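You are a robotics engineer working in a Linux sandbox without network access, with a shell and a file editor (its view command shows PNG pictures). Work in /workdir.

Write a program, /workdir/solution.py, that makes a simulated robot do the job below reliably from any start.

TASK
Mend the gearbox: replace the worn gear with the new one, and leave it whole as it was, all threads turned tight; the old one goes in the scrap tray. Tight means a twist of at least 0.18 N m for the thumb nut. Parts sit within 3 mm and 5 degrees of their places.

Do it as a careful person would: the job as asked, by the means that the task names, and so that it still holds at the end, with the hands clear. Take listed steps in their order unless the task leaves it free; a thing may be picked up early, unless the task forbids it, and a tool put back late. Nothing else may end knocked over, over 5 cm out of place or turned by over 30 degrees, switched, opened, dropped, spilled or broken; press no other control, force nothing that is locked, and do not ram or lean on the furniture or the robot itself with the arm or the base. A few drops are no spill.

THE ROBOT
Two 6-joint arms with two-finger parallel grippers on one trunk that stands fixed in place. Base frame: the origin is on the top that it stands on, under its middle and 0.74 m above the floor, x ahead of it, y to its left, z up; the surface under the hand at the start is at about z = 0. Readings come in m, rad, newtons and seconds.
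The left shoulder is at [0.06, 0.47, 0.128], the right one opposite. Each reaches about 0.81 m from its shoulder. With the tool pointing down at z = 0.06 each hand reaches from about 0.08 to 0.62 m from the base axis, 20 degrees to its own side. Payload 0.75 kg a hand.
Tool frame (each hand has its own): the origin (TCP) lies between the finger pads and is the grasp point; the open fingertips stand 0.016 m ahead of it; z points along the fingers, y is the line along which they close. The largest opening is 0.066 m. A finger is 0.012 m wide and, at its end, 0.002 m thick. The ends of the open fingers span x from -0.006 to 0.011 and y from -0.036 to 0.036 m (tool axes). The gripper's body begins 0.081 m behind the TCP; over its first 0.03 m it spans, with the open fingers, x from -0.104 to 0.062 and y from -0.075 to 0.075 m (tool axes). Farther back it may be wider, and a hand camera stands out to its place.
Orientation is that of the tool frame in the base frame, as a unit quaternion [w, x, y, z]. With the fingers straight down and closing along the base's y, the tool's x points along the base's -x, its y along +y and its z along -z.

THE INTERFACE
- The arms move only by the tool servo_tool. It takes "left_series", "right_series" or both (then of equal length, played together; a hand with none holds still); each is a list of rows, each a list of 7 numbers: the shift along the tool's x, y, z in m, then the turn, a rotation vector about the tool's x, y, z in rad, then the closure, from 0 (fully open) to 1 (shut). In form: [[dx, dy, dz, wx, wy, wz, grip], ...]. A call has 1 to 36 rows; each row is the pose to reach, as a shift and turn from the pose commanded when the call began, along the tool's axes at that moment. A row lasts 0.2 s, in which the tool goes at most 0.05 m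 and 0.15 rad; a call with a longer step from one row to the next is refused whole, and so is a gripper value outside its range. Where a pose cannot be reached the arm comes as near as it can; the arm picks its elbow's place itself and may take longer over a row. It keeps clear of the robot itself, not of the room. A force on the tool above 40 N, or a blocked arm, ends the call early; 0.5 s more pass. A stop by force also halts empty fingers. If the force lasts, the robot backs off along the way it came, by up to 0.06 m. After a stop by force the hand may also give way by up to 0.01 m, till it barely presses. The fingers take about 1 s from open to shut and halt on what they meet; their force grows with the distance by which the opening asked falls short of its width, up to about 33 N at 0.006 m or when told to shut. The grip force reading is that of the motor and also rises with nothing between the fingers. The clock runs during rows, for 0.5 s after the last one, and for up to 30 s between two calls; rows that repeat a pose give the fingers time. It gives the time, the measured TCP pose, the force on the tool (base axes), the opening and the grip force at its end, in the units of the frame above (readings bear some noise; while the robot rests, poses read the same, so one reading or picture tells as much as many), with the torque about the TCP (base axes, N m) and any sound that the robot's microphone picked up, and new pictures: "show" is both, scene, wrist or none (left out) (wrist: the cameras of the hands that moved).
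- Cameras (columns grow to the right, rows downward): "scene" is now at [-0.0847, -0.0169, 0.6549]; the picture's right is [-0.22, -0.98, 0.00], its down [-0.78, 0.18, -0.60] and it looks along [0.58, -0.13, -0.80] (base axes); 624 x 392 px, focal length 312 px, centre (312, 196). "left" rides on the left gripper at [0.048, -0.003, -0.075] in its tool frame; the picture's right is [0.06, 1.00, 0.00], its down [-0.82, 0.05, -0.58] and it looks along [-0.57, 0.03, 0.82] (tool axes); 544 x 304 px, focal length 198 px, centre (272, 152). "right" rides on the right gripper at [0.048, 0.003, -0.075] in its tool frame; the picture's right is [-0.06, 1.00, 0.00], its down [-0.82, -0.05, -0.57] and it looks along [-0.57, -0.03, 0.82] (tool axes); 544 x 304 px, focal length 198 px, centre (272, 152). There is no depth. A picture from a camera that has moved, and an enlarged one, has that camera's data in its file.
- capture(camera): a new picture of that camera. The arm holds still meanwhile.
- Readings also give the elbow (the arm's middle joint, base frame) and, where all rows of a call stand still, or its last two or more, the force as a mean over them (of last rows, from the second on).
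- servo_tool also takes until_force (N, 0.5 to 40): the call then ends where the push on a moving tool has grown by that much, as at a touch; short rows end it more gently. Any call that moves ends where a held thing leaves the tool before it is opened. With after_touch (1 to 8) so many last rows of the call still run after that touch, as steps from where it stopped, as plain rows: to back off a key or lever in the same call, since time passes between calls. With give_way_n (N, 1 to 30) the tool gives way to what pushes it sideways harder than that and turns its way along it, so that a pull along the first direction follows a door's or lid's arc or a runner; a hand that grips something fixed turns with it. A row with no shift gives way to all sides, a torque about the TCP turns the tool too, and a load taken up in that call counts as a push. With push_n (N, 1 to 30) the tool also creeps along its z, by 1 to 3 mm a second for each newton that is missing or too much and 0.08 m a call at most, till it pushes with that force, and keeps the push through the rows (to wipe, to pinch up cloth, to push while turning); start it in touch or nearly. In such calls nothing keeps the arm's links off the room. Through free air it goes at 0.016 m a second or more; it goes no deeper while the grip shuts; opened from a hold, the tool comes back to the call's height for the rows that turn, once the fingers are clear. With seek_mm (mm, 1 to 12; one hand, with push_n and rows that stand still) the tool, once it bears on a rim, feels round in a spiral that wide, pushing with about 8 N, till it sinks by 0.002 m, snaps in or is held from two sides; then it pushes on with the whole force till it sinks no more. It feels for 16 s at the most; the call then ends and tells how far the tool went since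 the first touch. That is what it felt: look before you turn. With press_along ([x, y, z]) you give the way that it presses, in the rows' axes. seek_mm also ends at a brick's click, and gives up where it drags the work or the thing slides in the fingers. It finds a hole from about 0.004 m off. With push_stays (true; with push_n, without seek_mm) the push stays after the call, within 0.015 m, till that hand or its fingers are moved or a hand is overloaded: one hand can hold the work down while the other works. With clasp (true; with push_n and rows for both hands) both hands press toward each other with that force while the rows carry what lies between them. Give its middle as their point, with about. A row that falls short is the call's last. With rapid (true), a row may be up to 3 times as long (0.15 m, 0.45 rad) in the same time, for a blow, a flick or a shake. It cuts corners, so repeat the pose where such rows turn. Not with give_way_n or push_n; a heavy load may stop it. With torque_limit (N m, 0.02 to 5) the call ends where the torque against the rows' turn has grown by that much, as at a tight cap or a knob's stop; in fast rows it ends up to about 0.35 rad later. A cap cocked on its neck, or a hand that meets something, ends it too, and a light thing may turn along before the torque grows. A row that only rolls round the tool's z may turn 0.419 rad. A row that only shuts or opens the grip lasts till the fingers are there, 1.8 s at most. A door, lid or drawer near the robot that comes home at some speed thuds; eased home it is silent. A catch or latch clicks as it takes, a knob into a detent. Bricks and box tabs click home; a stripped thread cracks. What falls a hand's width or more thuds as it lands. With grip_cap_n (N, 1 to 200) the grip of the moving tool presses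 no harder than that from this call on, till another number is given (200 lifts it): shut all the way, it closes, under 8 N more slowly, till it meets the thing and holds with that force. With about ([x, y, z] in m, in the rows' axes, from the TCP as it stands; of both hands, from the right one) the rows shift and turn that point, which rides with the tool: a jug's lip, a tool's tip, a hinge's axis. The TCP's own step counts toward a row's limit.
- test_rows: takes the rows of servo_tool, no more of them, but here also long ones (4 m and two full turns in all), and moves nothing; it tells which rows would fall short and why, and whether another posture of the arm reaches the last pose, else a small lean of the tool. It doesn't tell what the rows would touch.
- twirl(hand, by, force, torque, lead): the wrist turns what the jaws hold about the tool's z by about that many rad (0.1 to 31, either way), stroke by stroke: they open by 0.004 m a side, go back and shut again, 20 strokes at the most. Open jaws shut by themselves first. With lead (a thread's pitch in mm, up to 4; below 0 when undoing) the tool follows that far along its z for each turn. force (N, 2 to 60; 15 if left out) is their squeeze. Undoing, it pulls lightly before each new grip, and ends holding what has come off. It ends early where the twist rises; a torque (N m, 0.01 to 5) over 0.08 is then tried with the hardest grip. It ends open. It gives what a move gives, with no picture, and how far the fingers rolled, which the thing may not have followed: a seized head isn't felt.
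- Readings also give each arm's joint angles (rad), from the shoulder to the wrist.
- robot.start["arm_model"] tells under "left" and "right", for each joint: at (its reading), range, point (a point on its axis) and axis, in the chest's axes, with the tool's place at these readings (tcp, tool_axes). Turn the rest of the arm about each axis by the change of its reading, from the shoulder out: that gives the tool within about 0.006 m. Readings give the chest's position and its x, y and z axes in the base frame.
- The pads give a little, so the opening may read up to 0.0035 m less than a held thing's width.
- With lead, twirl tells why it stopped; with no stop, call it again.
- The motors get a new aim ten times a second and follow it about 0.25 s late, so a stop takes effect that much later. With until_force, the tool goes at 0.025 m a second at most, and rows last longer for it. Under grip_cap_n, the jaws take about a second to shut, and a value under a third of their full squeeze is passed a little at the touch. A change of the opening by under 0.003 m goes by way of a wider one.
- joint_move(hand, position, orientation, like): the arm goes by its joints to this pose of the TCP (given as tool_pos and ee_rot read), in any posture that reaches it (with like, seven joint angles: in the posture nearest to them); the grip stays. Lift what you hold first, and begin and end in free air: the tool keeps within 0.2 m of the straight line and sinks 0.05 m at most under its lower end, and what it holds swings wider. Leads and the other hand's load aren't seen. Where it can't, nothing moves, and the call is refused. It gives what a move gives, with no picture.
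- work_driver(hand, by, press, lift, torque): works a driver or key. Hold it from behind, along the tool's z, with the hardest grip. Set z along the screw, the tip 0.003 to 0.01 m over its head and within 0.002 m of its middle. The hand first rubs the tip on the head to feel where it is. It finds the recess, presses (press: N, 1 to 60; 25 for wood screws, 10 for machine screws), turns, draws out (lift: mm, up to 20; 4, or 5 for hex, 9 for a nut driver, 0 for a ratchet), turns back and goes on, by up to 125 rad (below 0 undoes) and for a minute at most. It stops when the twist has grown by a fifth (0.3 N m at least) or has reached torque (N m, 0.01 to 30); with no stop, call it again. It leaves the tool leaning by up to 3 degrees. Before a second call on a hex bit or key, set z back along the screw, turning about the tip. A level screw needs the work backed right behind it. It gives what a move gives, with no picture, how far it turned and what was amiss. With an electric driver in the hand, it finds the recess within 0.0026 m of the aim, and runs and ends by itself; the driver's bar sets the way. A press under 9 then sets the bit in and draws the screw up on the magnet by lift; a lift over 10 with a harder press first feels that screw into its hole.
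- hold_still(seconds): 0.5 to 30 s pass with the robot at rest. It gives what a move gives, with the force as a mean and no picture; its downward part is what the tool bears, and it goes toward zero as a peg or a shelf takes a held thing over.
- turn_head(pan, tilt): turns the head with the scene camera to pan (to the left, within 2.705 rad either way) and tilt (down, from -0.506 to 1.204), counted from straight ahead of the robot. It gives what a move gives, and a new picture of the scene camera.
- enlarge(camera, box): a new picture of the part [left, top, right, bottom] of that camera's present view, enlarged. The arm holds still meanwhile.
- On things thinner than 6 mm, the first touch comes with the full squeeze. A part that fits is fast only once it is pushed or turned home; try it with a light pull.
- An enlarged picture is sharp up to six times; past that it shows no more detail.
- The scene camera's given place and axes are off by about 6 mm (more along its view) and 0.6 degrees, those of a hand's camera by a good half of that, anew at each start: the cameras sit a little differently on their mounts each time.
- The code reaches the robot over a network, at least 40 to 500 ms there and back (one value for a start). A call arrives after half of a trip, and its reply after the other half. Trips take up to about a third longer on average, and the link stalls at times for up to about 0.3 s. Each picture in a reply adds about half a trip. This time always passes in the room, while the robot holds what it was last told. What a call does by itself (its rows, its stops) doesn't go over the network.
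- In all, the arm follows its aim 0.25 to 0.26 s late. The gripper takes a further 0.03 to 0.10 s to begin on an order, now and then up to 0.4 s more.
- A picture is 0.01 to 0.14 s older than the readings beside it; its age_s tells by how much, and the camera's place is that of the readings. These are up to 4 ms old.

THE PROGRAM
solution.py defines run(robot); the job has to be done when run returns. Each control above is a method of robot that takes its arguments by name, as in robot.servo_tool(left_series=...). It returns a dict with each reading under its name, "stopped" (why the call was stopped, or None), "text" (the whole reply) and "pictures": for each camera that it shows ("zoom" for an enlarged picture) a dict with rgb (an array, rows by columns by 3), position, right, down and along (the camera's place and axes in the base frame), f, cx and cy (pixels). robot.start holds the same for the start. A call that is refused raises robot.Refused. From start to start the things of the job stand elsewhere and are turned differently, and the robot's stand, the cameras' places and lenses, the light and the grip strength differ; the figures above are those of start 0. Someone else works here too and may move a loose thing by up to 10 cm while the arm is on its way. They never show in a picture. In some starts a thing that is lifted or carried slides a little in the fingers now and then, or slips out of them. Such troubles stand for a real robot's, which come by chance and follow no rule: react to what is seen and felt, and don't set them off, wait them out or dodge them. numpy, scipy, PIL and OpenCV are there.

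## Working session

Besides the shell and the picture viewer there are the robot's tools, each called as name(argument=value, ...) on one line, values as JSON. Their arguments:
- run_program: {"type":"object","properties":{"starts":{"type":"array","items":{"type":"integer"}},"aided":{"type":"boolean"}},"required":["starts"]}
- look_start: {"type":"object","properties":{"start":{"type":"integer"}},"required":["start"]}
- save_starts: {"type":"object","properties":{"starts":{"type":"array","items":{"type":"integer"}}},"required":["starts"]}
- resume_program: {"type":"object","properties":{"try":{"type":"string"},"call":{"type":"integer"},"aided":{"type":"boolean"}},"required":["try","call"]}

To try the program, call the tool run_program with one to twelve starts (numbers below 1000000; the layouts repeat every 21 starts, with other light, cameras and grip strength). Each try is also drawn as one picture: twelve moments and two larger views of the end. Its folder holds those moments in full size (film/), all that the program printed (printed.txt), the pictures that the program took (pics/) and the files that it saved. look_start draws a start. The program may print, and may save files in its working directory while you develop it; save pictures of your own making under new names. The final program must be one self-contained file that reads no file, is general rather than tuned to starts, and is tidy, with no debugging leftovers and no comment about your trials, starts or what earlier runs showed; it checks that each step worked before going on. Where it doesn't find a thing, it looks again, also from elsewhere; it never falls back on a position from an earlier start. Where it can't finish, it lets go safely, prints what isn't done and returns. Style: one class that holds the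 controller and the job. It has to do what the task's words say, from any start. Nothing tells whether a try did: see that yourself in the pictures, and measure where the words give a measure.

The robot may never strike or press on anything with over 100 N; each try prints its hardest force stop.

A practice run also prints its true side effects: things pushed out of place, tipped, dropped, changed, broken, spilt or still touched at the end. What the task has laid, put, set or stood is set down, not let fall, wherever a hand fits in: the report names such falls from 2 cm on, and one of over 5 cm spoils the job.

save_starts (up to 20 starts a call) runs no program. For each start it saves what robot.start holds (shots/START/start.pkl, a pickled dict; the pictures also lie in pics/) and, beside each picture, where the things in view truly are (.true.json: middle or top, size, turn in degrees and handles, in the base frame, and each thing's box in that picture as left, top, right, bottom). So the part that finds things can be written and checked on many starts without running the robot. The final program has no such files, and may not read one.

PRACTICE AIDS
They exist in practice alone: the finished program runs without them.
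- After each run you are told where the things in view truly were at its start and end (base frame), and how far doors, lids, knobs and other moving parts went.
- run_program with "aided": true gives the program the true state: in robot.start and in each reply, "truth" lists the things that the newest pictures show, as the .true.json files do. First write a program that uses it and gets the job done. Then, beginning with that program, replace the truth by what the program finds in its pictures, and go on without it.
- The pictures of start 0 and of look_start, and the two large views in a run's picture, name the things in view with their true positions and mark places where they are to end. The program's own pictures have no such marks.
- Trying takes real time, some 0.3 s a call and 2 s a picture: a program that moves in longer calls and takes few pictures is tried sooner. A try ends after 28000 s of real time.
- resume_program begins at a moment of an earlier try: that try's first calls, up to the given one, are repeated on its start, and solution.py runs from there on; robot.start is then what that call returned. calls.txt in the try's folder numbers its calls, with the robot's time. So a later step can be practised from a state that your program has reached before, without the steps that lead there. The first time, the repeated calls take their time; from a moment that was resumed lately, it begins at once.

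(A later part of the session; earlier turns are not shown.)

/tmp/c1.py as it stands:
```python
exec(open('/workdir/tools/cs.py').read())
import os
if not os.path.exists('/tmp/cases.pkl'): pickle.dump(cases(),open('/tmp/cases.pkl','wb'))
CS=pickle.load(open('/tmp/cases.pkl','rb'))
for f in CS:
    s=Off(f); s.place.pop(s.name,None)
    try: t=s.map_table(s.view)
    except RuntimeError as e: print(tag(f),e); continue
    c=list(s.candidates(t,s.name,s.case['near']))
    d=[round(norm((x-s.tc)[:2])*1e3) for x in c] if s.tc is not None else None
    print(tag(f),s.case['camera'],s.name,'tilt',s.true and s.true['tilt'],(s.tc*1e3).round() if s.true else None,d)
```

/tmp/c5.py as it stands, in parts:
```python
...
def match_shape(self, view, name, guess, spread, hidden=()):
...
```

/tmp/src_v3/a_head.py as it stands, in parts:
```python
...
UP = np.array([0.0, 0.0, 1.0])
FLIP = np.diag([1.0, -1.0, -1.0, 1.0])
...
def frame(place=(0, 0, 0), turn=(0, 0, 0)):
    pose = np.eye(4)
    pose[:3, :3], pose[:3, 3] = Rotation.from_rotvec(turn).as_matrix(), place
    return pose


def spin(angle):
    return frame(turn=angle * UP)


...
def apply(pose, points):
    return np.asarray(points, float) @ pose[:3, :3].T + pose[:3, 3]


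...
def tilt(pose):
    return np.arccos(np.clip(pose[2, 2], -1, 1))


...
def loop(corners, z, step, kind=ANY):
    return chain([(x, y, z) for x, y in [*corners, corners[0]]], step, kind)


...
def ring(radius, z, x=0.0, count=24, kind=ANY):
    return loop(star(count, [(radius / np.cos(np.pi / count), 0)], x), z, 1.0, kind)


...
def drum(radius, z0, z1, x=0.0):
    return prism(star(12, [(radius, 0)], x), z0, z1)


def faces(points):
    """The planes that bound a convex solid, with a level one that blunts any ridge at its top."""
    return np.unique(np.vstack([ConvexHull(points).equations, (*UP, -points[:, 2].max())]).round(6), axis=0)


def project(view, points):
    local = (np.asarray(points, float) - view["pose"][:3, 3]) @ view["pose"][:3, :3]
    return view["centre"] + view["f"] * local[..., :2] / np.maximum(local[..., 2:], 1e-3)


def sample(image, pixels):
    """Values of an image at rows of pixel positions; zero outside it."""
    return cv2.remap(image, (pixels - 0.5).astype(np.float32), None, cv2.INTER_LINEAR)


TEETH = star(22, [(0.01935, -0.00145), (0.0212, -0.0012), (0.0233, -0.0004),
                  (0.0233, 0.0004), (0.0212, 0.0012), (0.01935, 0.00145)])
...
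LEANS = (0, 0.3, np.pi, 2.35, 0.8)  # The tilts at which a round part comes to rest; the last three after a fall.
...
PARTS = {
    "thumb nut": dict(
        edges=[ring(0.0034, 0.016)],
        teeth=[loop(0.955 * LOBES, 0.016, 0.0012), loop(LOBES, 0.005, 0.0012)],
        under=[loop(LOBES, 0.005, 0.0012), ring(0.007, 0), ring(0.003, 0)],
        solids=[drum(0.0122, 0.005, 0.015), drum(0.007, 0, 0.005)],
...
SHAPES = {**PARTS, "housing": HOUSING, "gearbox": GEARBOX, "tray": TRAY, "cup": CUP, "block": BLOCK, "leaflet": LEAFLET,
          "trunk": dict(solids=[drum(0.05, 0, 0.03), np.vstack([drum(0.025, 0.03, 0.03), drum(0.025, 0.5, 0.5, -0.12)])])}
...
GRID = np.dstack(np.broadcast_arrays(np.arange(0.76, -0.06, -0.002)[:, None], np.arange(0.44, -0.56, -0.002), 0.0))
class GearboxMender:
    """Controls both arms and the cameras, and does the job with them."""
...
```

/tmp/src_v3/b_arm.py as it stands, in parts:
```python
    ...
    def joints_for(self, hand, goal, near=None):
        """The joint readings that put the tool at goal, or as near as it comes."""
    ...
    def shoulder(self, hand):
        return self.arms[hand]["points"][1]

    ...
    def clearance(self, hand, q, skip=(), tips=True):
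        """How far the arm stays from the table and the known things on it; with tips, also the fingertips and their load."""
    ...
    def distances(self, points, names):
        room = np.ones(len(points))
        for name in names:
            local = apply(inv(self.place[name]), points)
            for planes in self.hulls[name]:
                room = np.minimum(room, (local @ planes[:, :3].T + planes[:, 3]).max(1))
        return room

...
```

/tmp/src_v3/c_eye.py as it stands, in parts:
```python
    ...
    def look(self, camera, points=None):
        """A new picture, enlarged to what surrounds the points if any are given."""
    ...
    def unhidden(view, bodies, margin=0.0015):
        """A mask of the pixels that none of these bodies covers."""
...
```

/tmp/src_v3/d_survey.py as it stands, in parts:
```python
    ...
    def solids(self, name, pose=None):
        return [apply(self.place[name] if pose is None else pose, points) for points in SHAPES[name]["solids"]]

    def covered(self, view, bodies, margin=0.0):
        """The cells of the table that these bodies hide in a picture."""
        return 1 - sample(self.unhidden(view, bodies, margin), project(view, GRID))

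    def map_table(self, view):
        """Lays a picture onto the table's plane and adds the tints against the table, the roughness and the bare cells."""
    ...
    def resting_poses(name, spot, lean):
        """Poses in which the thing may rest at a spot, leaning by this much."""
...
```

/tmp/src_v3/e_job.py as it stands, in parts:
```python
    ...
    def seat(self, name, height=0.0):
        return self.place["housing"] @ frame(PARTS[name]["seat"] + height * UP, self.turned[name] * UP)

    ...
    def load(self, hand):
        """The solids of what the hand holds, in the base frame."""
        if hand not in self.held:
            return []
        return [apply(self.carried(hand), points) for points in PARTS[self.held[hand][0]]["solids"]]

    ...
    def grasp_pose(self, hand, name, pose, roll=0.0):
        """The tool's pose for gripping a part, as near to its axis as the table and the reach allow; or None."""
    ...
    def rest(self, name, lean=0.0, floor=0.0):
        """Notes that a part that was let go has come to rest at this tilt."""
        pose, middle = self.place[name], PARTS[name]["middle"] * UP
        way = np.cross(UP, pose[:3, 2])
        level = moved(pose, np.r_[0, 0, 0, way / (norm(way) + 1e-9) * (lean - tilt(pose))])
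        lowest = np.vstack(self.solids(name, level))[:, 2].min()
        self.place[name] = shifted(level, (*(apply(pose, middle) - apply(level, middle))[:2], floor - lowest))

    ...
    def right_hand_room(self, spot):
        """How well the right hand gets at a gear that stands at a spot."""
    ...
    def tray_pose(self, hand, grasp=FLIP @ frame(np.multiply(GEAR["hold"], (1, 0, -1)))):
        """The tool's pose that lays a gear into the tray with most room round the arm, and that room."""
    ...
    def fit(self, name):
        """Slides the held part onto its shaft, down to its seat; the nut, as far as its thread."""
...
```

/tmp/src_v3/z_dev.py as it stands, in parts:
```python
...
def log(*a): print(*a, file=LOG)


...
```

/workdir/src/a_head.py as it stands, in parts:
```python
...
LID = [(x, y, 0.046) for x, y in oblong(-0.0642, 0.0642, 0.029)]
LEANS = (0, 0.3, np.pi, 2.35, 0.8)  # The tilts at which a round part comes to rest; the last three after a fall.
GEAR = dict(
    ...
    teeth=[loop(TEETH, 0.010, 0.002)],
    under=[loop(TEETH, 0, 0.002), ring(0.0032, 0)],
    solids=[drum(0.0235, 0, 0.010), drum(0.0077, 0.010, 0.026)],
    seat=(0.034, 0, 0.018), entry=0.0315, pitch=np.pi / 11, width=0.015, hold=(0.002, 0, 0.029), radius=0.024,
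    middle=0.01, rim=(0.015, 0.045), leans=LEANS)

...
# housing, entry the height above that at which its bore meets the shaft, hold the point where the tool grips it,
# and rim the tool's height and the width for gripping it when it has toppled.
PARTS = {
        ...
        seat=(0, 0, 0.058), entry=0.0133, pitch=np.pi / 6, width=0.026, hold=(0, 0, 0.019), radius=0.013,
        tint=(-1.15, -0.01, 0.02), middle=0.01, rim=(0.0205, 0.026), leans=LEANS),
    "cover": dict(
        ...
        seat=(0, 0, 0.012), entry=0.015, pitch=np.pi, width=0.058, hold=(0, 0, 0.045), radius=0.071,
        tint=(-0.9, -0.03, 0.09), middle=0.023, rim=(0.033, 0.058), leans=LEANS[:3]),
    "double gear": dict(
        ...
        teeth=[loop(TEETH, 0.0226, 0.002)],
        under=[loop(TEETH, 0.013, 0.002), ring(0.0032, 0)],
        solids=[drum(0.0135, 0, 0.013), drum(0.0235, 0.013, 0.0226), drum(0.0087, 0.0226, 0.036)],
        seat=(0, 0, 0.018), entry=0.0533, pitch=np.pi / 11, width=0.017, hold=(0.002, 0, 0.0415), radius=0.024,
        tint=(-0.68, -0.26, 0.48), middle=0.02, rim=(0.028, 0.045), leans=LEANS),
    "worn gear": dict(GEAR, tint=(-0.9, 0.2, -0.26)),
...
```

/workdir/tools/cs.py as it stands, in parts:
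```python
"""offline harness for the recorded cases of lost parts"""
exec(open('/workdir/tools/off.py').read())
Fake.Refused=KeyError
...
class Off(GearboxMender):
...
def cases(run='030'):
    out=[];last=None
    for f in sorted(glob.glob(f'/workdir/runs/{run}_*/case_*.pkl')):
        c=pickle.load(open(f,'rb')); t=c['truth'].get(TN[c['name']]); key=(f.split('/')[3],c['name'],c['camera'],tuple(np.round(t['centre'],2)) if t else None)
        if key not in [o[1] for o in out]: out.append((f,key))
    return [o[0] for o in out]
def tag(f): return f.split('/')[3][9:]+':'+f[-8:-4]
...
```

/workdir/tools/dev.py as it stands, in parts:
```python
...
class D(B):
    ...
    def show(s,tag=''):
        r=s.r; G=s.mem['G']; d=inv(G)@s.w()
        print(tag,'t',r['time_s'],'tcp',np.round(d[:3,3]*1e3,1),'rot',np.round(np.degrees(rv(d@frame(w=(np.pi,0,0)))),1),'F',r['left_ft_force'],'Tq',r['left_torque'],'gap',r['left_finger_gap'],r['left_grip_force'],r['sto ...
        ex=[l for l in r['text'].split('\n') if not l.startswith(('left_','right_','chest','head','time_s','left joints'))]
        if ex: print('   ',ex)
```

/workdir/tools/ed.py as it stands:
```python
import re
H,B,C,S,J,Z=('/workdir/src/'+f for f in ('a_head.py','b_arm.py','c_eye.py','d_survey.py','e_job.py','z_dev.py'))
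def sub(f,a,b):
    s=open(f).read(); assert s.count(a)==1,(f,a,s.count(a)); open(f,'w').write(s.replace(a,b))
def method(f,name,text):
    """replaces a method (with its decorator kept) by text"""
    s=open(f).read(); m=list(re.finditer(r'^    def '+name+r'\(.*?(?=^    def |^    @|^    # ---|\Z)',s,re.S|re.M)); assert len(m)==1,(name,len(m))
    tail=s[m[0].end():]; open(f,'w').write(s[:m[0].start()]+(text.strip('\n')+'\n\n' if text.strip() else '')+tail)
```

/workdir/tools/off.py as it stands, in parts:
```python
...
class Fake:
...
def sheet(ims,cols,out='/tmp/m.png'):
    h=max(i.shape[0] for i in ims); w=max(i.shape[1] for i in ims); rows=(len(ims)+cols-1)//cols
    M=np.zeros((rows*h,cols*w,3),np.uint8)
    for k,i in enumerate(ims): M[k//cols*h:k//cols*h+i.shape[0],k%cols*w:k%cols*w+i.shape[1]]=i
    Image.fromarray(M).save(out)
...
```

View /tmp/m.png

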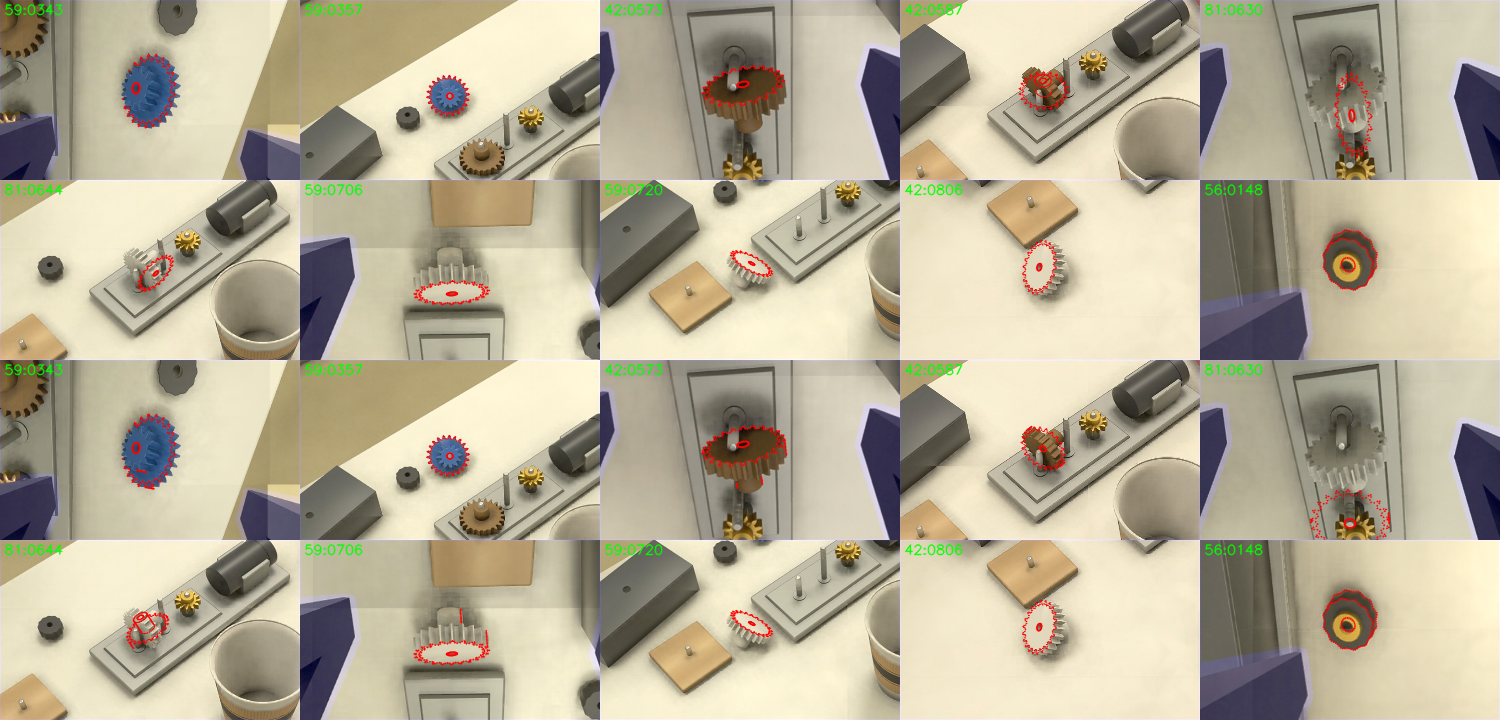

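```bash
cd /workdir; cat > /tmp/e.py <<'E'
exec(open('/workdir/tools/ed.py').read())
sub(H,"LEANS = (0, 0.3, np.pi, 2.35, 0.8)  # The tilts at which a round part comes to rest; the last three after a fall.",
 "LEANS = (0, 0.3, np.pi, 2.35, np.pi / 2, 0.8)  # The tilts at which a part comes to rest; all but two only after a fall.")
sub(H,"under=[loop(TEETH, 0, 0.002), ring(0.0032, 0)],","under=[loop(TEETH, 0, 0.002), ring(0.0032, 0, count=36)],")
sub(H,"under=[loop(TEETH, 0.013, 0.002), ring(0.0032, 0)],","under=[loop(TEETH, 0.013, 0.002), ring(0.0032, 0, count=36)],")
sub(H,"middle=0.01, rim=(0.015, 0.045), leans=LEANS)","middle=0.01, rim=(0.015, 0.045), leans=LEANS, falls=[(0.02, 0, 0.016)])")
sub(H,"""# and rim the tool's height and the width for gripping it when it has toppled.""",
"""# rim the tool's height and the width for gripping it when it has toppled, and falls the other places on the
# housing at which it may come to rest.""")
sub(H,"middle=0.01, rim=(0.0205, 0.026), leans=LEANS),","middle=0.01, rim=(0.0205, 0.026), leans=LEANS,\n        falls=[(x, y, 0.058) for x in (0, 0.033, -0.033) for y in (-0.015, 0.015)]),")
sub(H,"rim=(0.033, 0.058), leans=LEANS[:3]),","rim=(0.033, 0.058), leans=LEANS[:3], falls=[(0.04, 0, 0.012)]),")
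sub(H,"rim=(0.028, 0.045), leans=LEANS),","rim=(0.028, 0.045), leans=LEANS, falls=[]),")
method(S,'candidates','''
    def candidates(self, view, name):
        """The places that look most like the thing, best first. A lost one may also lie on other things."""
        shape, eye = SHAPES[name], view["pose"][:3, 3]
        low = self.place.keys() - {"trunk", "cup", "leaflet"} if name in self.lost else set()
        bodies = [points for other in self.place.keys() - low for points in self.solids(other)]
        bodies += [drum(0.12, 0, 0.13) + self.shoulder(hand) * (1, 1, 0) for hand in self.HANDS]
        scatter = np.add((0.25, 0.08, 0.08), 0.35 * np.abs(shape["tint"]))
        like = np.exp(-(((view["tint"] - shape["tint"]) / scatter) ** 2).sum(2)) * (1 - view["bare"])
        like *= 1 - self.covered(view, bodies + view["fingers"], 0.006)
        if norm(shape["tint"]) < 0.3:
            like *= np.minimum(view["rough"] / 0.15, 1)
        if name in self.lost:
            like *= 1 - 0.6 * self.covered(view, [points for other in low for points in self.solids(other)], 0.002)
            like *= (0.4 + 0.6 * view["top"]) / (1 + (norm((GRID - self.lost[name])[..., :2], axis=2) / 0.2) ** 2)
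        elif shape["middle"] < 0.1:
            like *= view["top"]
        size = np.sqrt(np.prod(np.ptp(np.vstack(shape["solids"])[:, :2], axis=0))) / 0.002
        score = cv2.GaussianBlur(like.astype(np.float32), (0, 0), size / 3, borderType=cv2.BORDER_CONSTANT)
        if name in self.lost:  # What reaches much farther than the thing is something else.
            bars = (np.eye(int(2 * size)), np.eye(int(2 * size))[::-1], np.ones((1, int(3 * size))), np.ones((int(3 * size), 1)))
            score -= np.max([cv2.morphologyEx(score, cv2.MORPH_OPEN, bar.astype(np.uint8)) for bar in bars], axis=0)
        least = max(0.04, 0.3 * score.max())
        for _ in range(4):
            row, column = np.unravel_index(score.argmax(), score.shape)
            if score[row, column] < least:
                return
            ray = GRID[row, column] + np.outer(np.arange(0.12, shape["middle"] - 1e-6, -0.001), (eye - GRID[row, column]) / eye[2])
            lands = self.distances(ray, low - {"tray"}) < shape["middle"]
            yield ray[np.argmax(lands) if lands.any() else -1] - shape["middle"] * UP
            cv2.circle(score, (int(column), int(row)), int(size), 0, -1)
''')
E
python3 /tmp/e.py; sed -i "s/s.candidates(t,s.name,s.case\['near'\])/s.candidates(t,s.name)/" /tmp/c1.py; python3 /tmp/c1.py | awk '{printf "%s | ", $0; if (NR%2==0) print ""}' | sed 's/tilt //g; s/\[[ 0-9.-]*\.\]//g; s/thumb //g'
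```

```text
42:0108 left nut 0  [101, 62] | 42:0122 scene nut 0  [78, 5, 74, 79] | 
42:0153 left nut 180  [960, 961, 993] | 42:0167 scene nut 180  [1025, 1005, 1039] | 
42:0288 left cover 0  [35, 9] | 42:0302 scene cover 0  [32, 49] | 
42:0402 left double gear 0  [] | 42:0416 scene double gear 0  [1] | 
42:0573 left worn gear 85  [10] | 42:0587 scene worn gear 85  [140, 11, 165] | 
42:0742 left new gear 0  [11, 28, 45] | 42:0756 scene new gear 0  [14, 34, 127] | 
42:0792 left new gear 134  [147, 114, 143, 151] | 42:0806 scene new gear 134  [15, 31, 151, 147] | 
42:0840 left new gear 0  [9] | 42:0854 scene new gear 0  [10] | 
56:0103 left nut 0  [10, 80] | 56:0117 scene nut 0  [5, 77, 192] | 
56:0148 left nut 180  [10, 40, 57, 181] | 56:0162 scene nut 180  [106] | 
56:0217 left cover 0  [33, 11] | 56:0231 scene cover 0  [32, 47] | 
56:0331 left double gear 0  [102] | 56:0345 scene double gear 0  [105] | 
56:0498 left worn gear None None None | 56:0512 scene worn gear None None None | 
59:0107 left nut 0  [51, 67, 37] | 59:0121 scene nut 0  [14, 79] | 
59:0155 left nut 0  [2] | 59:0169 scene nut 0  [55] | 
59:0219 left cover 17  [43, 7] | 59:0233 scene cover 17  [41, 18] | 
59:0276 left cover 0  [36, 6] | 59:0290 scene cover 0  [34, 45] | 
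59:0343 left double gear 137  [5] | 59:0357 scene double gear 137  [4] | 
59:0537 left worn gear 0  [8] | 59:0551 scene worn gear 0  [12, 209] | 
59:0589 left worn gear 17  [3] | 59:0603 scene worn gear 17  [7] | 
59:0658 left new gear 21  [17, 30, 32] | 59:0672 scene new gear 21  [15, 50, 127, 90] | 
59:0706 left new gear 133  [12, 37, 35, 187] | 59:0720 scene new gear 133  [2, 44, 110, 158] | 
59:0748 left new gear 134  [6] | 59:0762 scene new gear 134  [6, 41, 71, 103] | 
59:0838 left new gear 134  [2] | 59:0852 scene new gear 134  [3, 43, 76, 101] | 
81:0099 left nut 0  [1] | 81:0113 scene nut 0  [105, 90, 32] | 
81:0155 left nut 0  [59, 61, 54, 15] | 81:0169 scene nut 0  [5, 74] | 
81:0222 left cover 0  [38, 6] | 81:0236 scene cover 0  [30, 48] | 
81:0269 left cover 17  [43, 5] | 81:0283 scene cover 17  [34, 25] | 
81:0332 left double gear 0  [22] | 81:0346 scene double gear 0  [24] | 
81:0377 left double gear 137  [] | 81:0391 scene double gear 137  [] | 
81:0517 left worn gear 0  [3] | 81:0531 scene worn gear 0  [4, 157] | 
81:0566 left worn gear 0  [3] | 81:0580 scene worn gear 0  [8] | 
81:0630 left new gear 91  [60, 113, 112, 67] | 81:0644 scene new gear 91  [103, 60, 201, 129] | 
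```

```bash
cd /workdir; cat > /tmp/e.py <<'E'
exec(open('/workdir/tools/ed.py').read())
method(S,'identify','''
    def likeness(self, name, pose, table):
        """How well a thing at this pose agrees with a map: from 0 down, the more it hides bare table or other colours."""
        shape = SHAPES[name]
        covered = self.covered(table, self.solids(name, pose)) - self.covered(table, []) > 0.5
        if not covered.any():
            return -1.0
        tints, value = table["tint"][covered], -1.5 * table["bare"][covered].mean()
        if name in PARTS:
            miss = np.median(tints, axis=0) - shape["tint"]
            value -= 1.5 * (max(0, norm(miss[1:]) - 0.2) + max(0, miss[0] - 0.45))
        if name == "thumb nut":  # Only its underside shows brass.
            value -= 0.3 * ((np.mean(tints[:, 2] < -0.35) > 0.05) != (self.aspect(name, pose, table) < 0.2))
        return value

    @staticmethod
    def aspect(name, pose, view):
        """How squarely a thing's top faces a camera: 1 from above, 0 edge on, -1 from below."""
        way = apply(inv(pose), view["pose"][:3, 3]) - SHAPES[name]["middle"] * UP
        return way[2] / norm(way)

    def identify(self, camera, name, spot, table, leans):
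        """Fits the thing, at these tilts and turned any way, to a close picture of a spot.

        Gives its pose and how well it fits; less if it is seen edge on, or is not all in the picture."""
        shape = SHAPES[name]
        size = norm(np.vstack(shape["solids"])[:, :2], axis=1).max()
        view = self.look(camera, drum(1.3 * size + 0.025, 0, 2 * shape["middle"]) + spot)
        eye = view["pose"][:3, 3]
        nearer = [points for other in self.place if other != name and size < 0.1 for points in self.solids(other)
                  if norm((points.mean(0) - eye)[:2]) < norm((spot - eye)[:2]) and points[:, 2].max() > spot[2] + 0.035]

        def rated(guess, spread):
            pose, share = self.match_shape(view, name, guess, spread, nearer)
            shown = sample(self.unhidden(view, []), project(view, apply(pose, shape["edges"][0][:, :3]))[None]).mean()
            share *= min(1, shown / 0.7) * (name not in PARTS or min(1, abs(self.aspect(name, pose, view)) / 0.45))
            return pose, share + self.likeness(name, pose, table) - 0.03 * np.sum(tilt(pose) > np.array([0.12, self.TOPPLED]))

        fits, rise = [], 0.005 + min(0.01, spot[2])
        level = np.array([0.012 + 0.3 * size, rise, 0.03, np.clip(shape["pitch"] / 2, 0.01, 0.3)])
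        for lean in leans:
            slant = min(0.35, 0.5 * np.sin(lean))
            spread = (0.007 + 0.2 * size, rise, slant, max(slant, level[3])) if slant > 0.1 else level
            fits += [rated(pose, spread) for pose in self.resting_poses(name, spot, lean)]
            if max(fit[1] for fit in fits) > 0.65:
                break
        for _ in range(1 + 2 * (len(leans) > 2)):
            pose, _ = fits.pop(int(np.argmax([fit[1] for fit in fits])))
            ...
''')
E
sed -n '/def identify/,/def find(/p' src/d_survey.py | tail -8
```

```text
            if max(fit[1] for fit in fits) > 0.65:
                break
        for narrow, turn in ((0.6, 0), (0.6, shape["pitch"] / 2), (0.2, 0)):
            pose, _ = max(fits, key=lambda fit: fit[1])
            fits.append(rated(pose @ spin(turn), level * (narrow, 1, 1 + 4 * (tilt(pose) > 0.12), narrow)))
        return max(fits, key=lambda fit: fit[1])

    def find(self, name, table, camera="scene", near=None):
```

```bash
cd /workdir; python3 - <<'E'
s=open('/tmp/e.py').read()
i=s.index("        for _ in range(1 + 2 * (len(leans) > 2)):")
s=s[:i]+'''        fits.sort(key=lambda fit: -fit[1])
        return max(map(refined, fits[:1 + len(fits) // 10]), key=lambda fit: fit[1])
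\'\'\')
sub(S,"""        fits, rise = [], 0.005""","""        def refined(fit):
            for narrow, turn in ((0.6, 0), (0.6, shape["pitch"] / 2), (0.2, 0)):
                spread = level * (narrow, 1, 1 + 4 * (tilt(fit[0]) > 0.12), narrow)
                fit = max(fit, rated(fit[0] @ spin(turn), spread), key=lambda fit: fit[1])
            return fit

        fits, rise = [], 0.005""")
method(S,'find',\'\'\'
    def fell_on_housing(self, name):
        return name in PARTS and name in self.lost and norm((self.lost[name] - self.seat(name)[:3, 3])[:2]) < 0.085

    def find(self, name, table, camera="scene"):
        """Looks for a thing in a map of the table, and notes its place if it is there. A lost part may have toppled."""
        self.place.pop(name, None)
        lost, leans, spots = name in self.lost, SHAPES[name].get("leans", [0]), list(self.candidates(table, name))
        falls = list(apply(self.place["housing"], PARTS[name]["falls"])) if self.fell_on_housing(name) else []
        trials = [(spot, leans[:2]) for spot in falls[:1] + spots + falls[1:]]
        trials += [(spot, leans[2:]) for spot in spots[:2] + falls[1:] if lost and leans[2:]]
        best = (None, 0.0)
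        for spot, some in trials:
            best = max(best, self.identify(camera, name, spot, table, some), key=lambda fit: fit[1])
            if best[1] > 0.55 + 0.07 * lost:
                break
        if best[1] > 0.4 + 0.07 * lost:
            self.place[name] = best[0]
        return name in self.place
\'\'\')
sub(S,"self.look(hand)), hand, point)","self.look(hand)), hand)")
sub(H,"falls=[(0.02, 0, 0.016)])","falls=[(0.034, 0, 0.021), (0.02, 0, 0.016)])")
sub(H,"falls=[(x, y, 0.058) for","falls=[(0, 0, 0.062)] + [(x, y, 0.058) for")
sub(H,"leans=LEANS[:3], falls=[(0.04, 0, 0.012)]),","leans=LEANS[:3],\\n        falls=[(0, 0, 0.015), (0.04, 0, 0.012)]),")
sub(H,"falls=[]),","falls=[(0, 0, 0.021)]),")
sub(H,"and falls the other places on the\\n# housing at which it may come to rest.","and falls the places on the\\n# housing at which it may come to rest after slipping out.")
'''
open('/tmp/e.py','w').write(s)
E
python3 /tmp/e.py
cat > /tmp/c6.py <<'E'
exec(open('/workdir/tools/cs.py').read())
CS=pickle.load(open('/tmp/cases.pkl','rb')); part=int(sys.argv[1]); only=sys.argv[2:]
oid=Off.identify
def identify(s,*a):
    r=oid(s,*a); s.log.append(r); return r
Off.identify=identify
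for f in [f for f in CS if not only or tag(f) in only][part::2]:
    s=Off(f); s.log=[]; t0=time.time(); t=s.map_table(s.view); ok=s.find(s.name,t,'x')
    mid={'cover':.023,'thumb nut':.008,'double gear':.018}.get(s.name,.013)
    def err(p): return round(norm(apply(p,(0,0,mid))-s.tc)*1e3) if s.true else -1
    good=lambda p: s.true and err(p)<12 and abs(np.degrees(tilt(p))-s.true['tilt'])<12
    g=max([r[1] for r in s.log if good(r[0])],default=0); b=max([r for r in s.log if not good(r[0])],key=lambda r:r[1],default=(np.eye(4),0))
    print(tag(f),s.case['camera'][0],s.name,s.true and s.true['tilt'],'OK ' if ok and good(s.place[s.name]) else 'WRONG' if ok else 'none','good %.2f bad %.2f'%(g,b[1]),'(err %d tilt %d)'%(err(b[0]),np.degrees(tilt(b[0]))),len(s.log),'%ds'%(time.time()-t0),flush=True)
E
export OMP_NUM_THREADS=1; (python3 /tmp/c6.py 0 > /tmp/o0 2>&1 & python3 /tmp/c6.py 1 > /tmp/o1 2>&1; wait); paste -d'|' /tmp/o0 /tmp/o1
```

```text
Still running in the background as job /tmp/bash_jobs.1000/3443fd78f0de (pid 7745).
```

```bash
paste -d'|' /tmp/o0 /tmp/o1 | sed 's/thumb //g'
```

```text
42:0108 l nut 0 OK  good 0.85 bad 0.00 (err 399 tilt 0) 1 1s|42:0122 s nut 0 OK  good 0.64 bad 0.00 (err 399 tilt 0) 1 7s
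42:0153 l nut 180 none good 0.00 bad 0.32 (err 1241 tilt 51) 5 92s|42:0167 s nut 180 none good 0.00 bad 0.36 (err 1275 tilt 22) 5 80s
42:0288 l cover 0 OK  good 0.95 bad 0.00 (err 394 tilt 0) 1 4s|42:0302 s cover 0 WRONG good 0.00 bad 0.99 (err 19 tilt 0) 1 4s
42:0402 l double gear 0 none good 0.00 bad 0.00 (err 317 tilt 0) 0 0s|42:0416 s double gear 0 OK  good 0.88 bad 0.00 (err 317 tilt 0) 1 2s
42:0573 l worn gear 85 OK  good 0.62 bad 0.31 (err 8 tilt 23) 5 88s|42:0587 s worn gear 85 none good 0.00 bad 0.34 (err 6 tilt 26) 8 151s
42:0742 l new gear 0 OK  good 0.92 bad 0.00 (err 353 tilt 0) 1 1s|42:0756 s new gear 0 OK  good 0.90 bad 0.00 (err 353 tilt 0) 1 2s
42:0792 l new gear 134 none good 0.00 bad 0.33 (err 180 tilt 85) 9 177s|42:0806 s new gear 134 OK  good 0.73 bad 0.30 (err 172 tilt 16) 7 59s
42:0840 l new gear 0 OK  good 0.89 bad 0.00 (err 257 tilt 0) 1 2s|42:0854 s new gear 0 OK  good 0.88 bad 0.00 (err 257 tilt 0) 1 2s
56:0103 l nut 0 OK  good 0.74 bad 0.00 (err 372 tilt 0) 1 2s|56:0117 s nut 0 OK  good 0.64 bad 0.60 (err 24 tilt 0) 13 184s
56:0148 l nut 180 OK  good 0.59 bad 0.43 (err 6 tilt 0) 6 112s|56:0162 s nut 180 none good 0.00 bad 0.34 (err 112 tilt 23) 2 43s
56:0217 l cover 0 OK  good 0.89 bad 0.00 (err 364 tilt 0) 1 6s|56:0231 s cover 0 OK  good 0.93 bad 0.00 (err 364 tilt 0) 1 5s
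56:0331 l double gear 0 WRONG good -0.27 bad 0.73 (err 101 tilt 136) 3 30s|56:0345 s double gear 0 WRONG good 0.00 bad 0.62 (err 102 tilt 135) 3 45s
56:0498 l worn gear None none good 0.00 bad 0.46 (err -1 tilt 3) 5 106s|56:0512 s worn gear None WRONG good 0.00 bad 0.77 (err -1 tilt 16) 2 11s
59:0107 l nut 0 none good 0.00 bad 0.35 (err 68 tilt 0) 5 90s|59:0121 s nut 0 OK  good 0.70 bad 0.00 (err 406 tilt 0) 1 1s
59:0155 l nut 0 OK  good 0.72 bad 0.00 (err 471 tilt 0) 1 1s|59:0169 s nut 0 none good 0.00 bad 0.44 (err 82 tilt 7) 2 38s
59:0219 l cover 17 OK  good 0.94 bad 0.00 (err 358 tilt 0) 1 33s|59:0233 s cover 17 OK  good 0.94 bad 0.00 (err 358 tilt 0) 1 28s
59:0276 l cover 0 OK  good 0.97 bad 0.00 (err 388 tilt 0) 1 5s|59:0290 s cover 0 OK  good 0.99 bad 0.00 (err 388 tilt 0) 1 3s
59:0343 l double gear 137 OK  good 0.58 bad 0.30 (err 4 tilt 4) 2 36s|59:0357 s double gear 137 OK  good 0.77 bad 0.62 (err 9 tilt 43) 2 14s
59:0537 l worn gear 0 OK  good 0.80 bad -0.34 (err 87 tilt 0) 2 7s|59:0551 s worn gear 0 OK  good 0.85 bad -0.34 (err 79 tilt 0) 2 7s
59:0589 l worn gear 17 OK  good 0.74 bad -0.46 (err 72 tilt 17) 2 11s|59:0603 s worn gear 17 OK  good 0.85 bad -0.19 (err 50 tilt 0) 2 14s
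59:0658 l new gear 21 OK  good 0.83 bad 0.00 (err 343 tilt 0) 1 4s|59:0672 s new gear 21 OK  good 0.69 bad 0.00 (err 343 tilt 0) 1 5s
59:0706 l new gear 133 OK  good 0.57 bad 0.42 (err 201 tilt 0) 6 81s|59:0720 s new gear 133 none good 0.45 bad 0.23 (err 12 tilt 19) 6 81s
59:0748 l new gear 134 OK  good 0.89 bad 0.24 (err 19 tilt 13) 4 29s|59:0762 s new gear 134 OK  good 0.65 bad 0.29 (err 86 tilt 22) 7 63s
59:0838 l new gear 134 OK  good 0.85 bad 0.25 (err 18 tilt 23) 4 26s|59:0852 s new gear 134 OK  good 0.74 bad 0.25 (err 54 tilt 0) 7 42s
81:0099 l nut 0 OK  good 0.70 bad 0.00 (err 405 tilt 0) 1 1s|81:0113 s nut 0 none good 0.00 bad 0.38 (err 108 tilt 21) 5 70s
81:0155 l nut 0 OK  good 0.87 bad 0.33 (err 59 tilt 12) 4 28s|81:0169 s nut 0 WRONG good 0.00 bad 0.72 (err 12 tilt 0) 1 1s
81:0222 l cover 0 OK  good 0.97 bad 0.00 (err 362 tilt 0) 1 3s|81:0236 s cover 0 WRONG good 0.00 bad 0.97 (err 16 tilt 1) 1 4s
81:0269 l cover 17 OK  good 0.95 bad 0.00 (err 340 tilt 0) 1 27s|81:0283 s cover 17 OK  good 0.93 bad 0.00 (err 340 tilt 0) 1 34s
81:0332 l double gear 0 OK  good 0.75 bad 0.00 (err 362 tilt 0) 1 2s|81:0346 s double gear 0 OK  good 0.82 bad 0.00 (err 362 tilt 0) 1 2s
81:0377 l double gear 137 none good 0.00 bad 0.00 (err 1778 tilt 0) 0 0s|81:0391 s double gear 137 none good 0.00 bad 0.00 (err 1778 tilt 0) 0 0s
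81:0517 l worn gear 0 OK  good 0.76 bad -0.41 (err 125 tilt 24) 2 7s|81:0531 s worn gear 0 OK  good 0.77 bad -0.28 (err 105 tilt 19) 2 11s
81:0566 l worn gear 0 OK  good 0.76 bad 0.00 (err 317 tilt 0) 1 1s|81:0580 s worn gear 0 OK  good 0.78 bad 0.00 (err 317 tilt 0) 1 2s
```

```bash
cd /workdir; for r in 026_start26 025_start0 025_start34; do echo == $r; grep -A14 "held thing left" runs/$r/log.txt | grep -E "STOP|truth (worn|blue|thumb)|identify|fit (worn|thumb|double)" | cut -c1-140; grep -A40 "held thing left" runs/$r/log.txt | grep -E "identify|SOUGHT" | cut -c1-140; ls runs/$r | tr '\n' ' '; echo; cat runs/$r/printed.txt | tail -5; done; sed -n '/held thing left/,$p' runs/026_start26/log.txt | grep -E "STEP|truth worn|route" | cut -c1-120
```

```text
== 026_start26
   #378 STOP stopped in row 3 (right hand): the held thing left the tool; the commanded pose is now the measured one
      truth thumb nut [0.389, 0.049, 0.066] 73.0 0
      truth blue double gear [0.389, 0.049, 0.036] 135.0 0
      truth worn gear [0.519, 0.045, 0.013] 67.0 0
#382 t620    identify scene tray [645.66 -66.29] [638.16 -67.56   4.72] 152 tilt 1 0.86
#383 t620    identify scene cup [257.52 -32.72] [273.37 -33.6    2.17] 0 tilt 1 0.47
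#384 t620    identify scene cup [490.3   51.08] [472.23  35.55  -0.3 ] 0 tilt 0 -0.6
#382 t620    identify scene tray [645.66 -66.29] [638.16 -67.56   4.72] 152 tilt 1 0.86
#383 t620    identify scene cup [257.52 -32.72] [273.37 -33.6    2.17] 0 tilt 1 0.47
#384 t620    identify scene cup [490.3   51.08] [472.23  35.55  -0.3 ] 0 tilt 0 -0.6
#386 t620    identify scene worn gear [522.32  53.35] [520.84  49.42   4.78] 9 tilt 1 0.89
calls.txt film film.png fits.pkl log.txt pics printed.txt solution.py state_bring_into_reach.pkl state_put_back.pkl state_put_incover.pkl state_put_indoublegear.pkl state_put_innewgear.pkl state_put_inthumbnut.pkl state_scrap.pkl state_screw_on.pkl state_survey.pkl state_take_outcover.pkl state_take_outdoublegear.pkl state_take_outthumbnut.pkl state_take_outworngear.pkl state_unscrew.pkl 
Trying again, as the right arm was stopped on its way.
The gearbox is mended and tight, and the worn gear lies in the scrap tray.
== 025_start0
   #129 STOP stopped in row 15 (left hand): the held thing left the tool; the commanded pose is now the measured one
      truth thumb nut [0.465, 0.143, 0.008] 96.0 0
      truth blue double gear [0.248, 0.104, 0.018] 111.0 0
      truth worn gear [0.365, 0.073, 0.031] 135.0 0
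#133 t229    identify scene double gear [248.74 104.45] [253.85 106.47  -4.07] -3 tilt 1 0.84
      truth thumb nut [0.465, 0.143, 0.008] 96.0 0
#133 t229    identify scene double gear [248.74 104.45] [253.85 106.47  -4.07] -3 tilt 1 0.84
calls.txt film film.png fits.pkl log.txt pics printed.txt solution.py state_bring_into_reach.pkl state_put_back.pkl state_put_incover.pkl state_put_indoublegear.pkl state_put_innewgear.pkl state_put_inthumbnut.pkl state_scrap.pkl state_screw_on.pkl state_survey.pkl state_take_outcover.pkl state_take_outdoublegear.pkl state_take_outthumbnut.pkl state_take_outworngear.pkl state_unscrew.pkl 
Trying again, as the left arm was stopped on its way.
Trying again, as the double gear is not where it was seen.
The gearbox is mended and tight, and the worn gear lies in the scrap tray.
== 025_start34
   #150 STOP stopped in row 9 (left hand): the held thing left the tool; the commanded pose is now the measured one
      truth thumb nut [0.401, 0.114, 0.008] 90.0 0
      truth blue double gear [0.162, 0.08, 0.018] 107.0 0
      truth worn gear [0.33, 0.038, 0.031] 108.0 0
#154 t248    fit worn gear [ 0.24  0.02 -7.75] [0.07 0.01 5.94] 0.71
   #291 STOP stopped in row 10 (left hand): the held thing left the tool; the commanded pose is now the measured one
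      truth thumb nut [0.399, 0.117, 0.008] 91.0 0
      truth blue double gear [0.354, 0.015, 0.036] 135.0 0
      truth worn gear [0.121, 0.009, 0.013] 74.0 0
#294 t427    fit thumb nut [ 0.23 -0.44 -9.16] [0.03 0.04 0.2 ] 0.1
#297 t433    identify scene thumb nut [ 120.73 -171.16] [ 103.07 -153.46   -1.64] 5 tilt 0 0.23
#297 t433    identify scene thumb nut [ 120.73 -171.16] [ 103.07 -153.46   -1.64] 5 tilt 0 0.23
#298 t433    identify scene thumb nut [ 240.87 -220.39] [ 226.05 -208.86   -1.19] -2 tilt 0 0.2
#299 t433    identify scene thumb nut [ 209.36 -196.76] [ 216.69 -202.83    0.44] -2 tilt 0 0.19
#300 t433    identify scene thumb nut [ 189.66 -182.97] [ 187.69 -179.96   -0.48] 12 tilt 0 0.2
#302 t433    identify scene thumb nut [ 240.8  -216.91] [ 231.21 -210.56   -0.84] -7 tilt 0 0.26
#303 t433    identify scene thumb nut [ 207.32 -193.28] [ 229.63 -210.22    2.52] 15 tilt 0 0.27
#304 t433    identify scene thumb nut [ 112.79 -161.77] [  96.97 -152.54   -0.54] 3 tilt 0 0.34
#305 t433    identify scene thumb nut [ 187.62 -179.5 ] [ 186.27 -176.68   -0.23] 13 tilt 0 0.25
#307 t433    identify scene thumb nut [ 120.64 -174.7 ] [  94.37 -157.59   -2.2 ] 13 tilt 0 0.27
#308 t433    identify scene thumb nut [ 240.78 -220.  ] [ 230.8  -224.15   -1.23] -6 tilt 0 0.24
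#309 t433    identify scene thumb nut [ 207.3  -196.37] [ 207.32 -198.19    0.05] -2 tilt 0 0.13
#310 t433    identify scene thumb nut [ 102.92 -158.95] [  94.3  -154.9    -0.51] -8 tilt 0 0.28
#313 t469    identify left thumb nut [396.81 121.38] [396.17 122.38  -1.69] 15 tilt 0 0.76
calls.txt film film.png fits.pkl log.txt pics printed.txt solution.py state_bring_into_reach.pkl state_put_back.pkl state_put_incover.pkl state_put_indoublegear.pkl state_put_innewgear.pkl state_put_inthumbnut.pkl state_scrap.pkl state_screw_on.pkl state_survey.pkl state_take_outcover.pkl state_take_outdoublegear.pkl state_take_outthumbnut.pkl state_take_outworngear.pkl state_unscrew.pkl 
Trying again, as the worn gear has left the fingers.
Trying again, as the left arm was stopped on its way.
The gearbox is mended and tight, and the worn gear lies in the scrap tray.
      truth worn gear [0.519, 0.045, 0.013] 67.0 0
#379 t615 STEP scrap
#379 t615    route right 50 top 340 to [ 390.1 -408.9  340. ]
#387 t632    route left 47 top 244 to [503.44  60.29  80.85]
#389 t637    route left 26 top 82 to [519.94  53.63  51.7 ]
#407 t659    route left 29 top 164 to [128.86  38.16  43.83]
#414 t686    route left 26 top 240 to [390.1 408.9 240. ]
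#416 t693    route right 30 top 341 to [132.92  19.54  79.  ]
#419 t701    route right 1000 top 81 to [127.7   10.98  48.94]
#431 t714    route right 17 top 286 to [616.73 -82.58  83.19]
#435 t727    route right 1000 top 89 to [616.61 -91.56  83.35]
#442 t736    route right 25 top 340 to [ 390.1 -408.9  340. ]
      truth worn gear [0.62, -0.076, 0.017] 16.0 0
```

```bash
cd /workdir; cat > /tmp/r1.py <<'E'
exec(open('/workdir/tools/off.py').read())
Fake.Refused=KeyError
ims=[]
for run in sys.argv[1:]:
    s=GearboxMender.__new__(GearboxMender); s.__dict__.update(pickle.load(open(f'/workdir/runs/{run}/state_put_back.pkl','rb')))
    s.hulls={name: [faces(points) for points in shape["solids"]] for name, shape in SHAPES.items()}
    s.reading={'left_finger_gap':.04,'right_finger_gap':.04}; s.fitted.pop('worn gear',None); w=s.place.pop('worn gear')
    im=np.full((*GRID.shape[:2],3),200,np.uint8); cell=lambda p:((GRID[0,0]-p)[...,1::-1]/.002).astype(np.int32)
    for n in s.place:
        for b in s.solids(n): cv2.fillConvexPoly(im,cv2.convexHull(cell(b)),(120,120,120))
    for p in GRID[::12,::12].reshape(-1,3):
        r=norm((p-s.shoulder('left'))[:2])
        if not(.24<r<.68) or p[1]>.15 or s.distances((p+.005*UP)[None],s.place)[0]<.04: continue
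        R=s.right_hand_room(p); g=s.grasp_pose('left','worn gear',frame(p))
        if R<-.02 or g is None: continue
        L=s.clearance('left',s.joints_for('left',g)); u=cell(p)
        cv2.circle(im,tuple(map(int,u)),5,(0,200,0) if R>.015 else (230,230,0) if R>.004 else (255,0,0),-1); cv2.circle(im,tuple(map(int,u)),2,(0,0,0) if L<0.004 else (0,0,255) if tilt(g@FLIP)>.02 else (255,255,255),-1)
    cv2.circle(im,tuple(map(int,cell(w[:3,3]))),11,(120,60,0),2)
    cv2.putText(im,run+' L%d R%d'%(s.tray_pose('left')[0]*1e3,s.tray_pose('right')[0]*1e3),(5,15),0,.5,(0,0,0),1); ims.append(im[:,60:440])
sheet(ims,4)
E
python3 /tmp/r1.py 028_start1 028_start14 028_start17 028_start18 026_start26 026_start30 025_start0 025_start34
```

```text
(no output)
```

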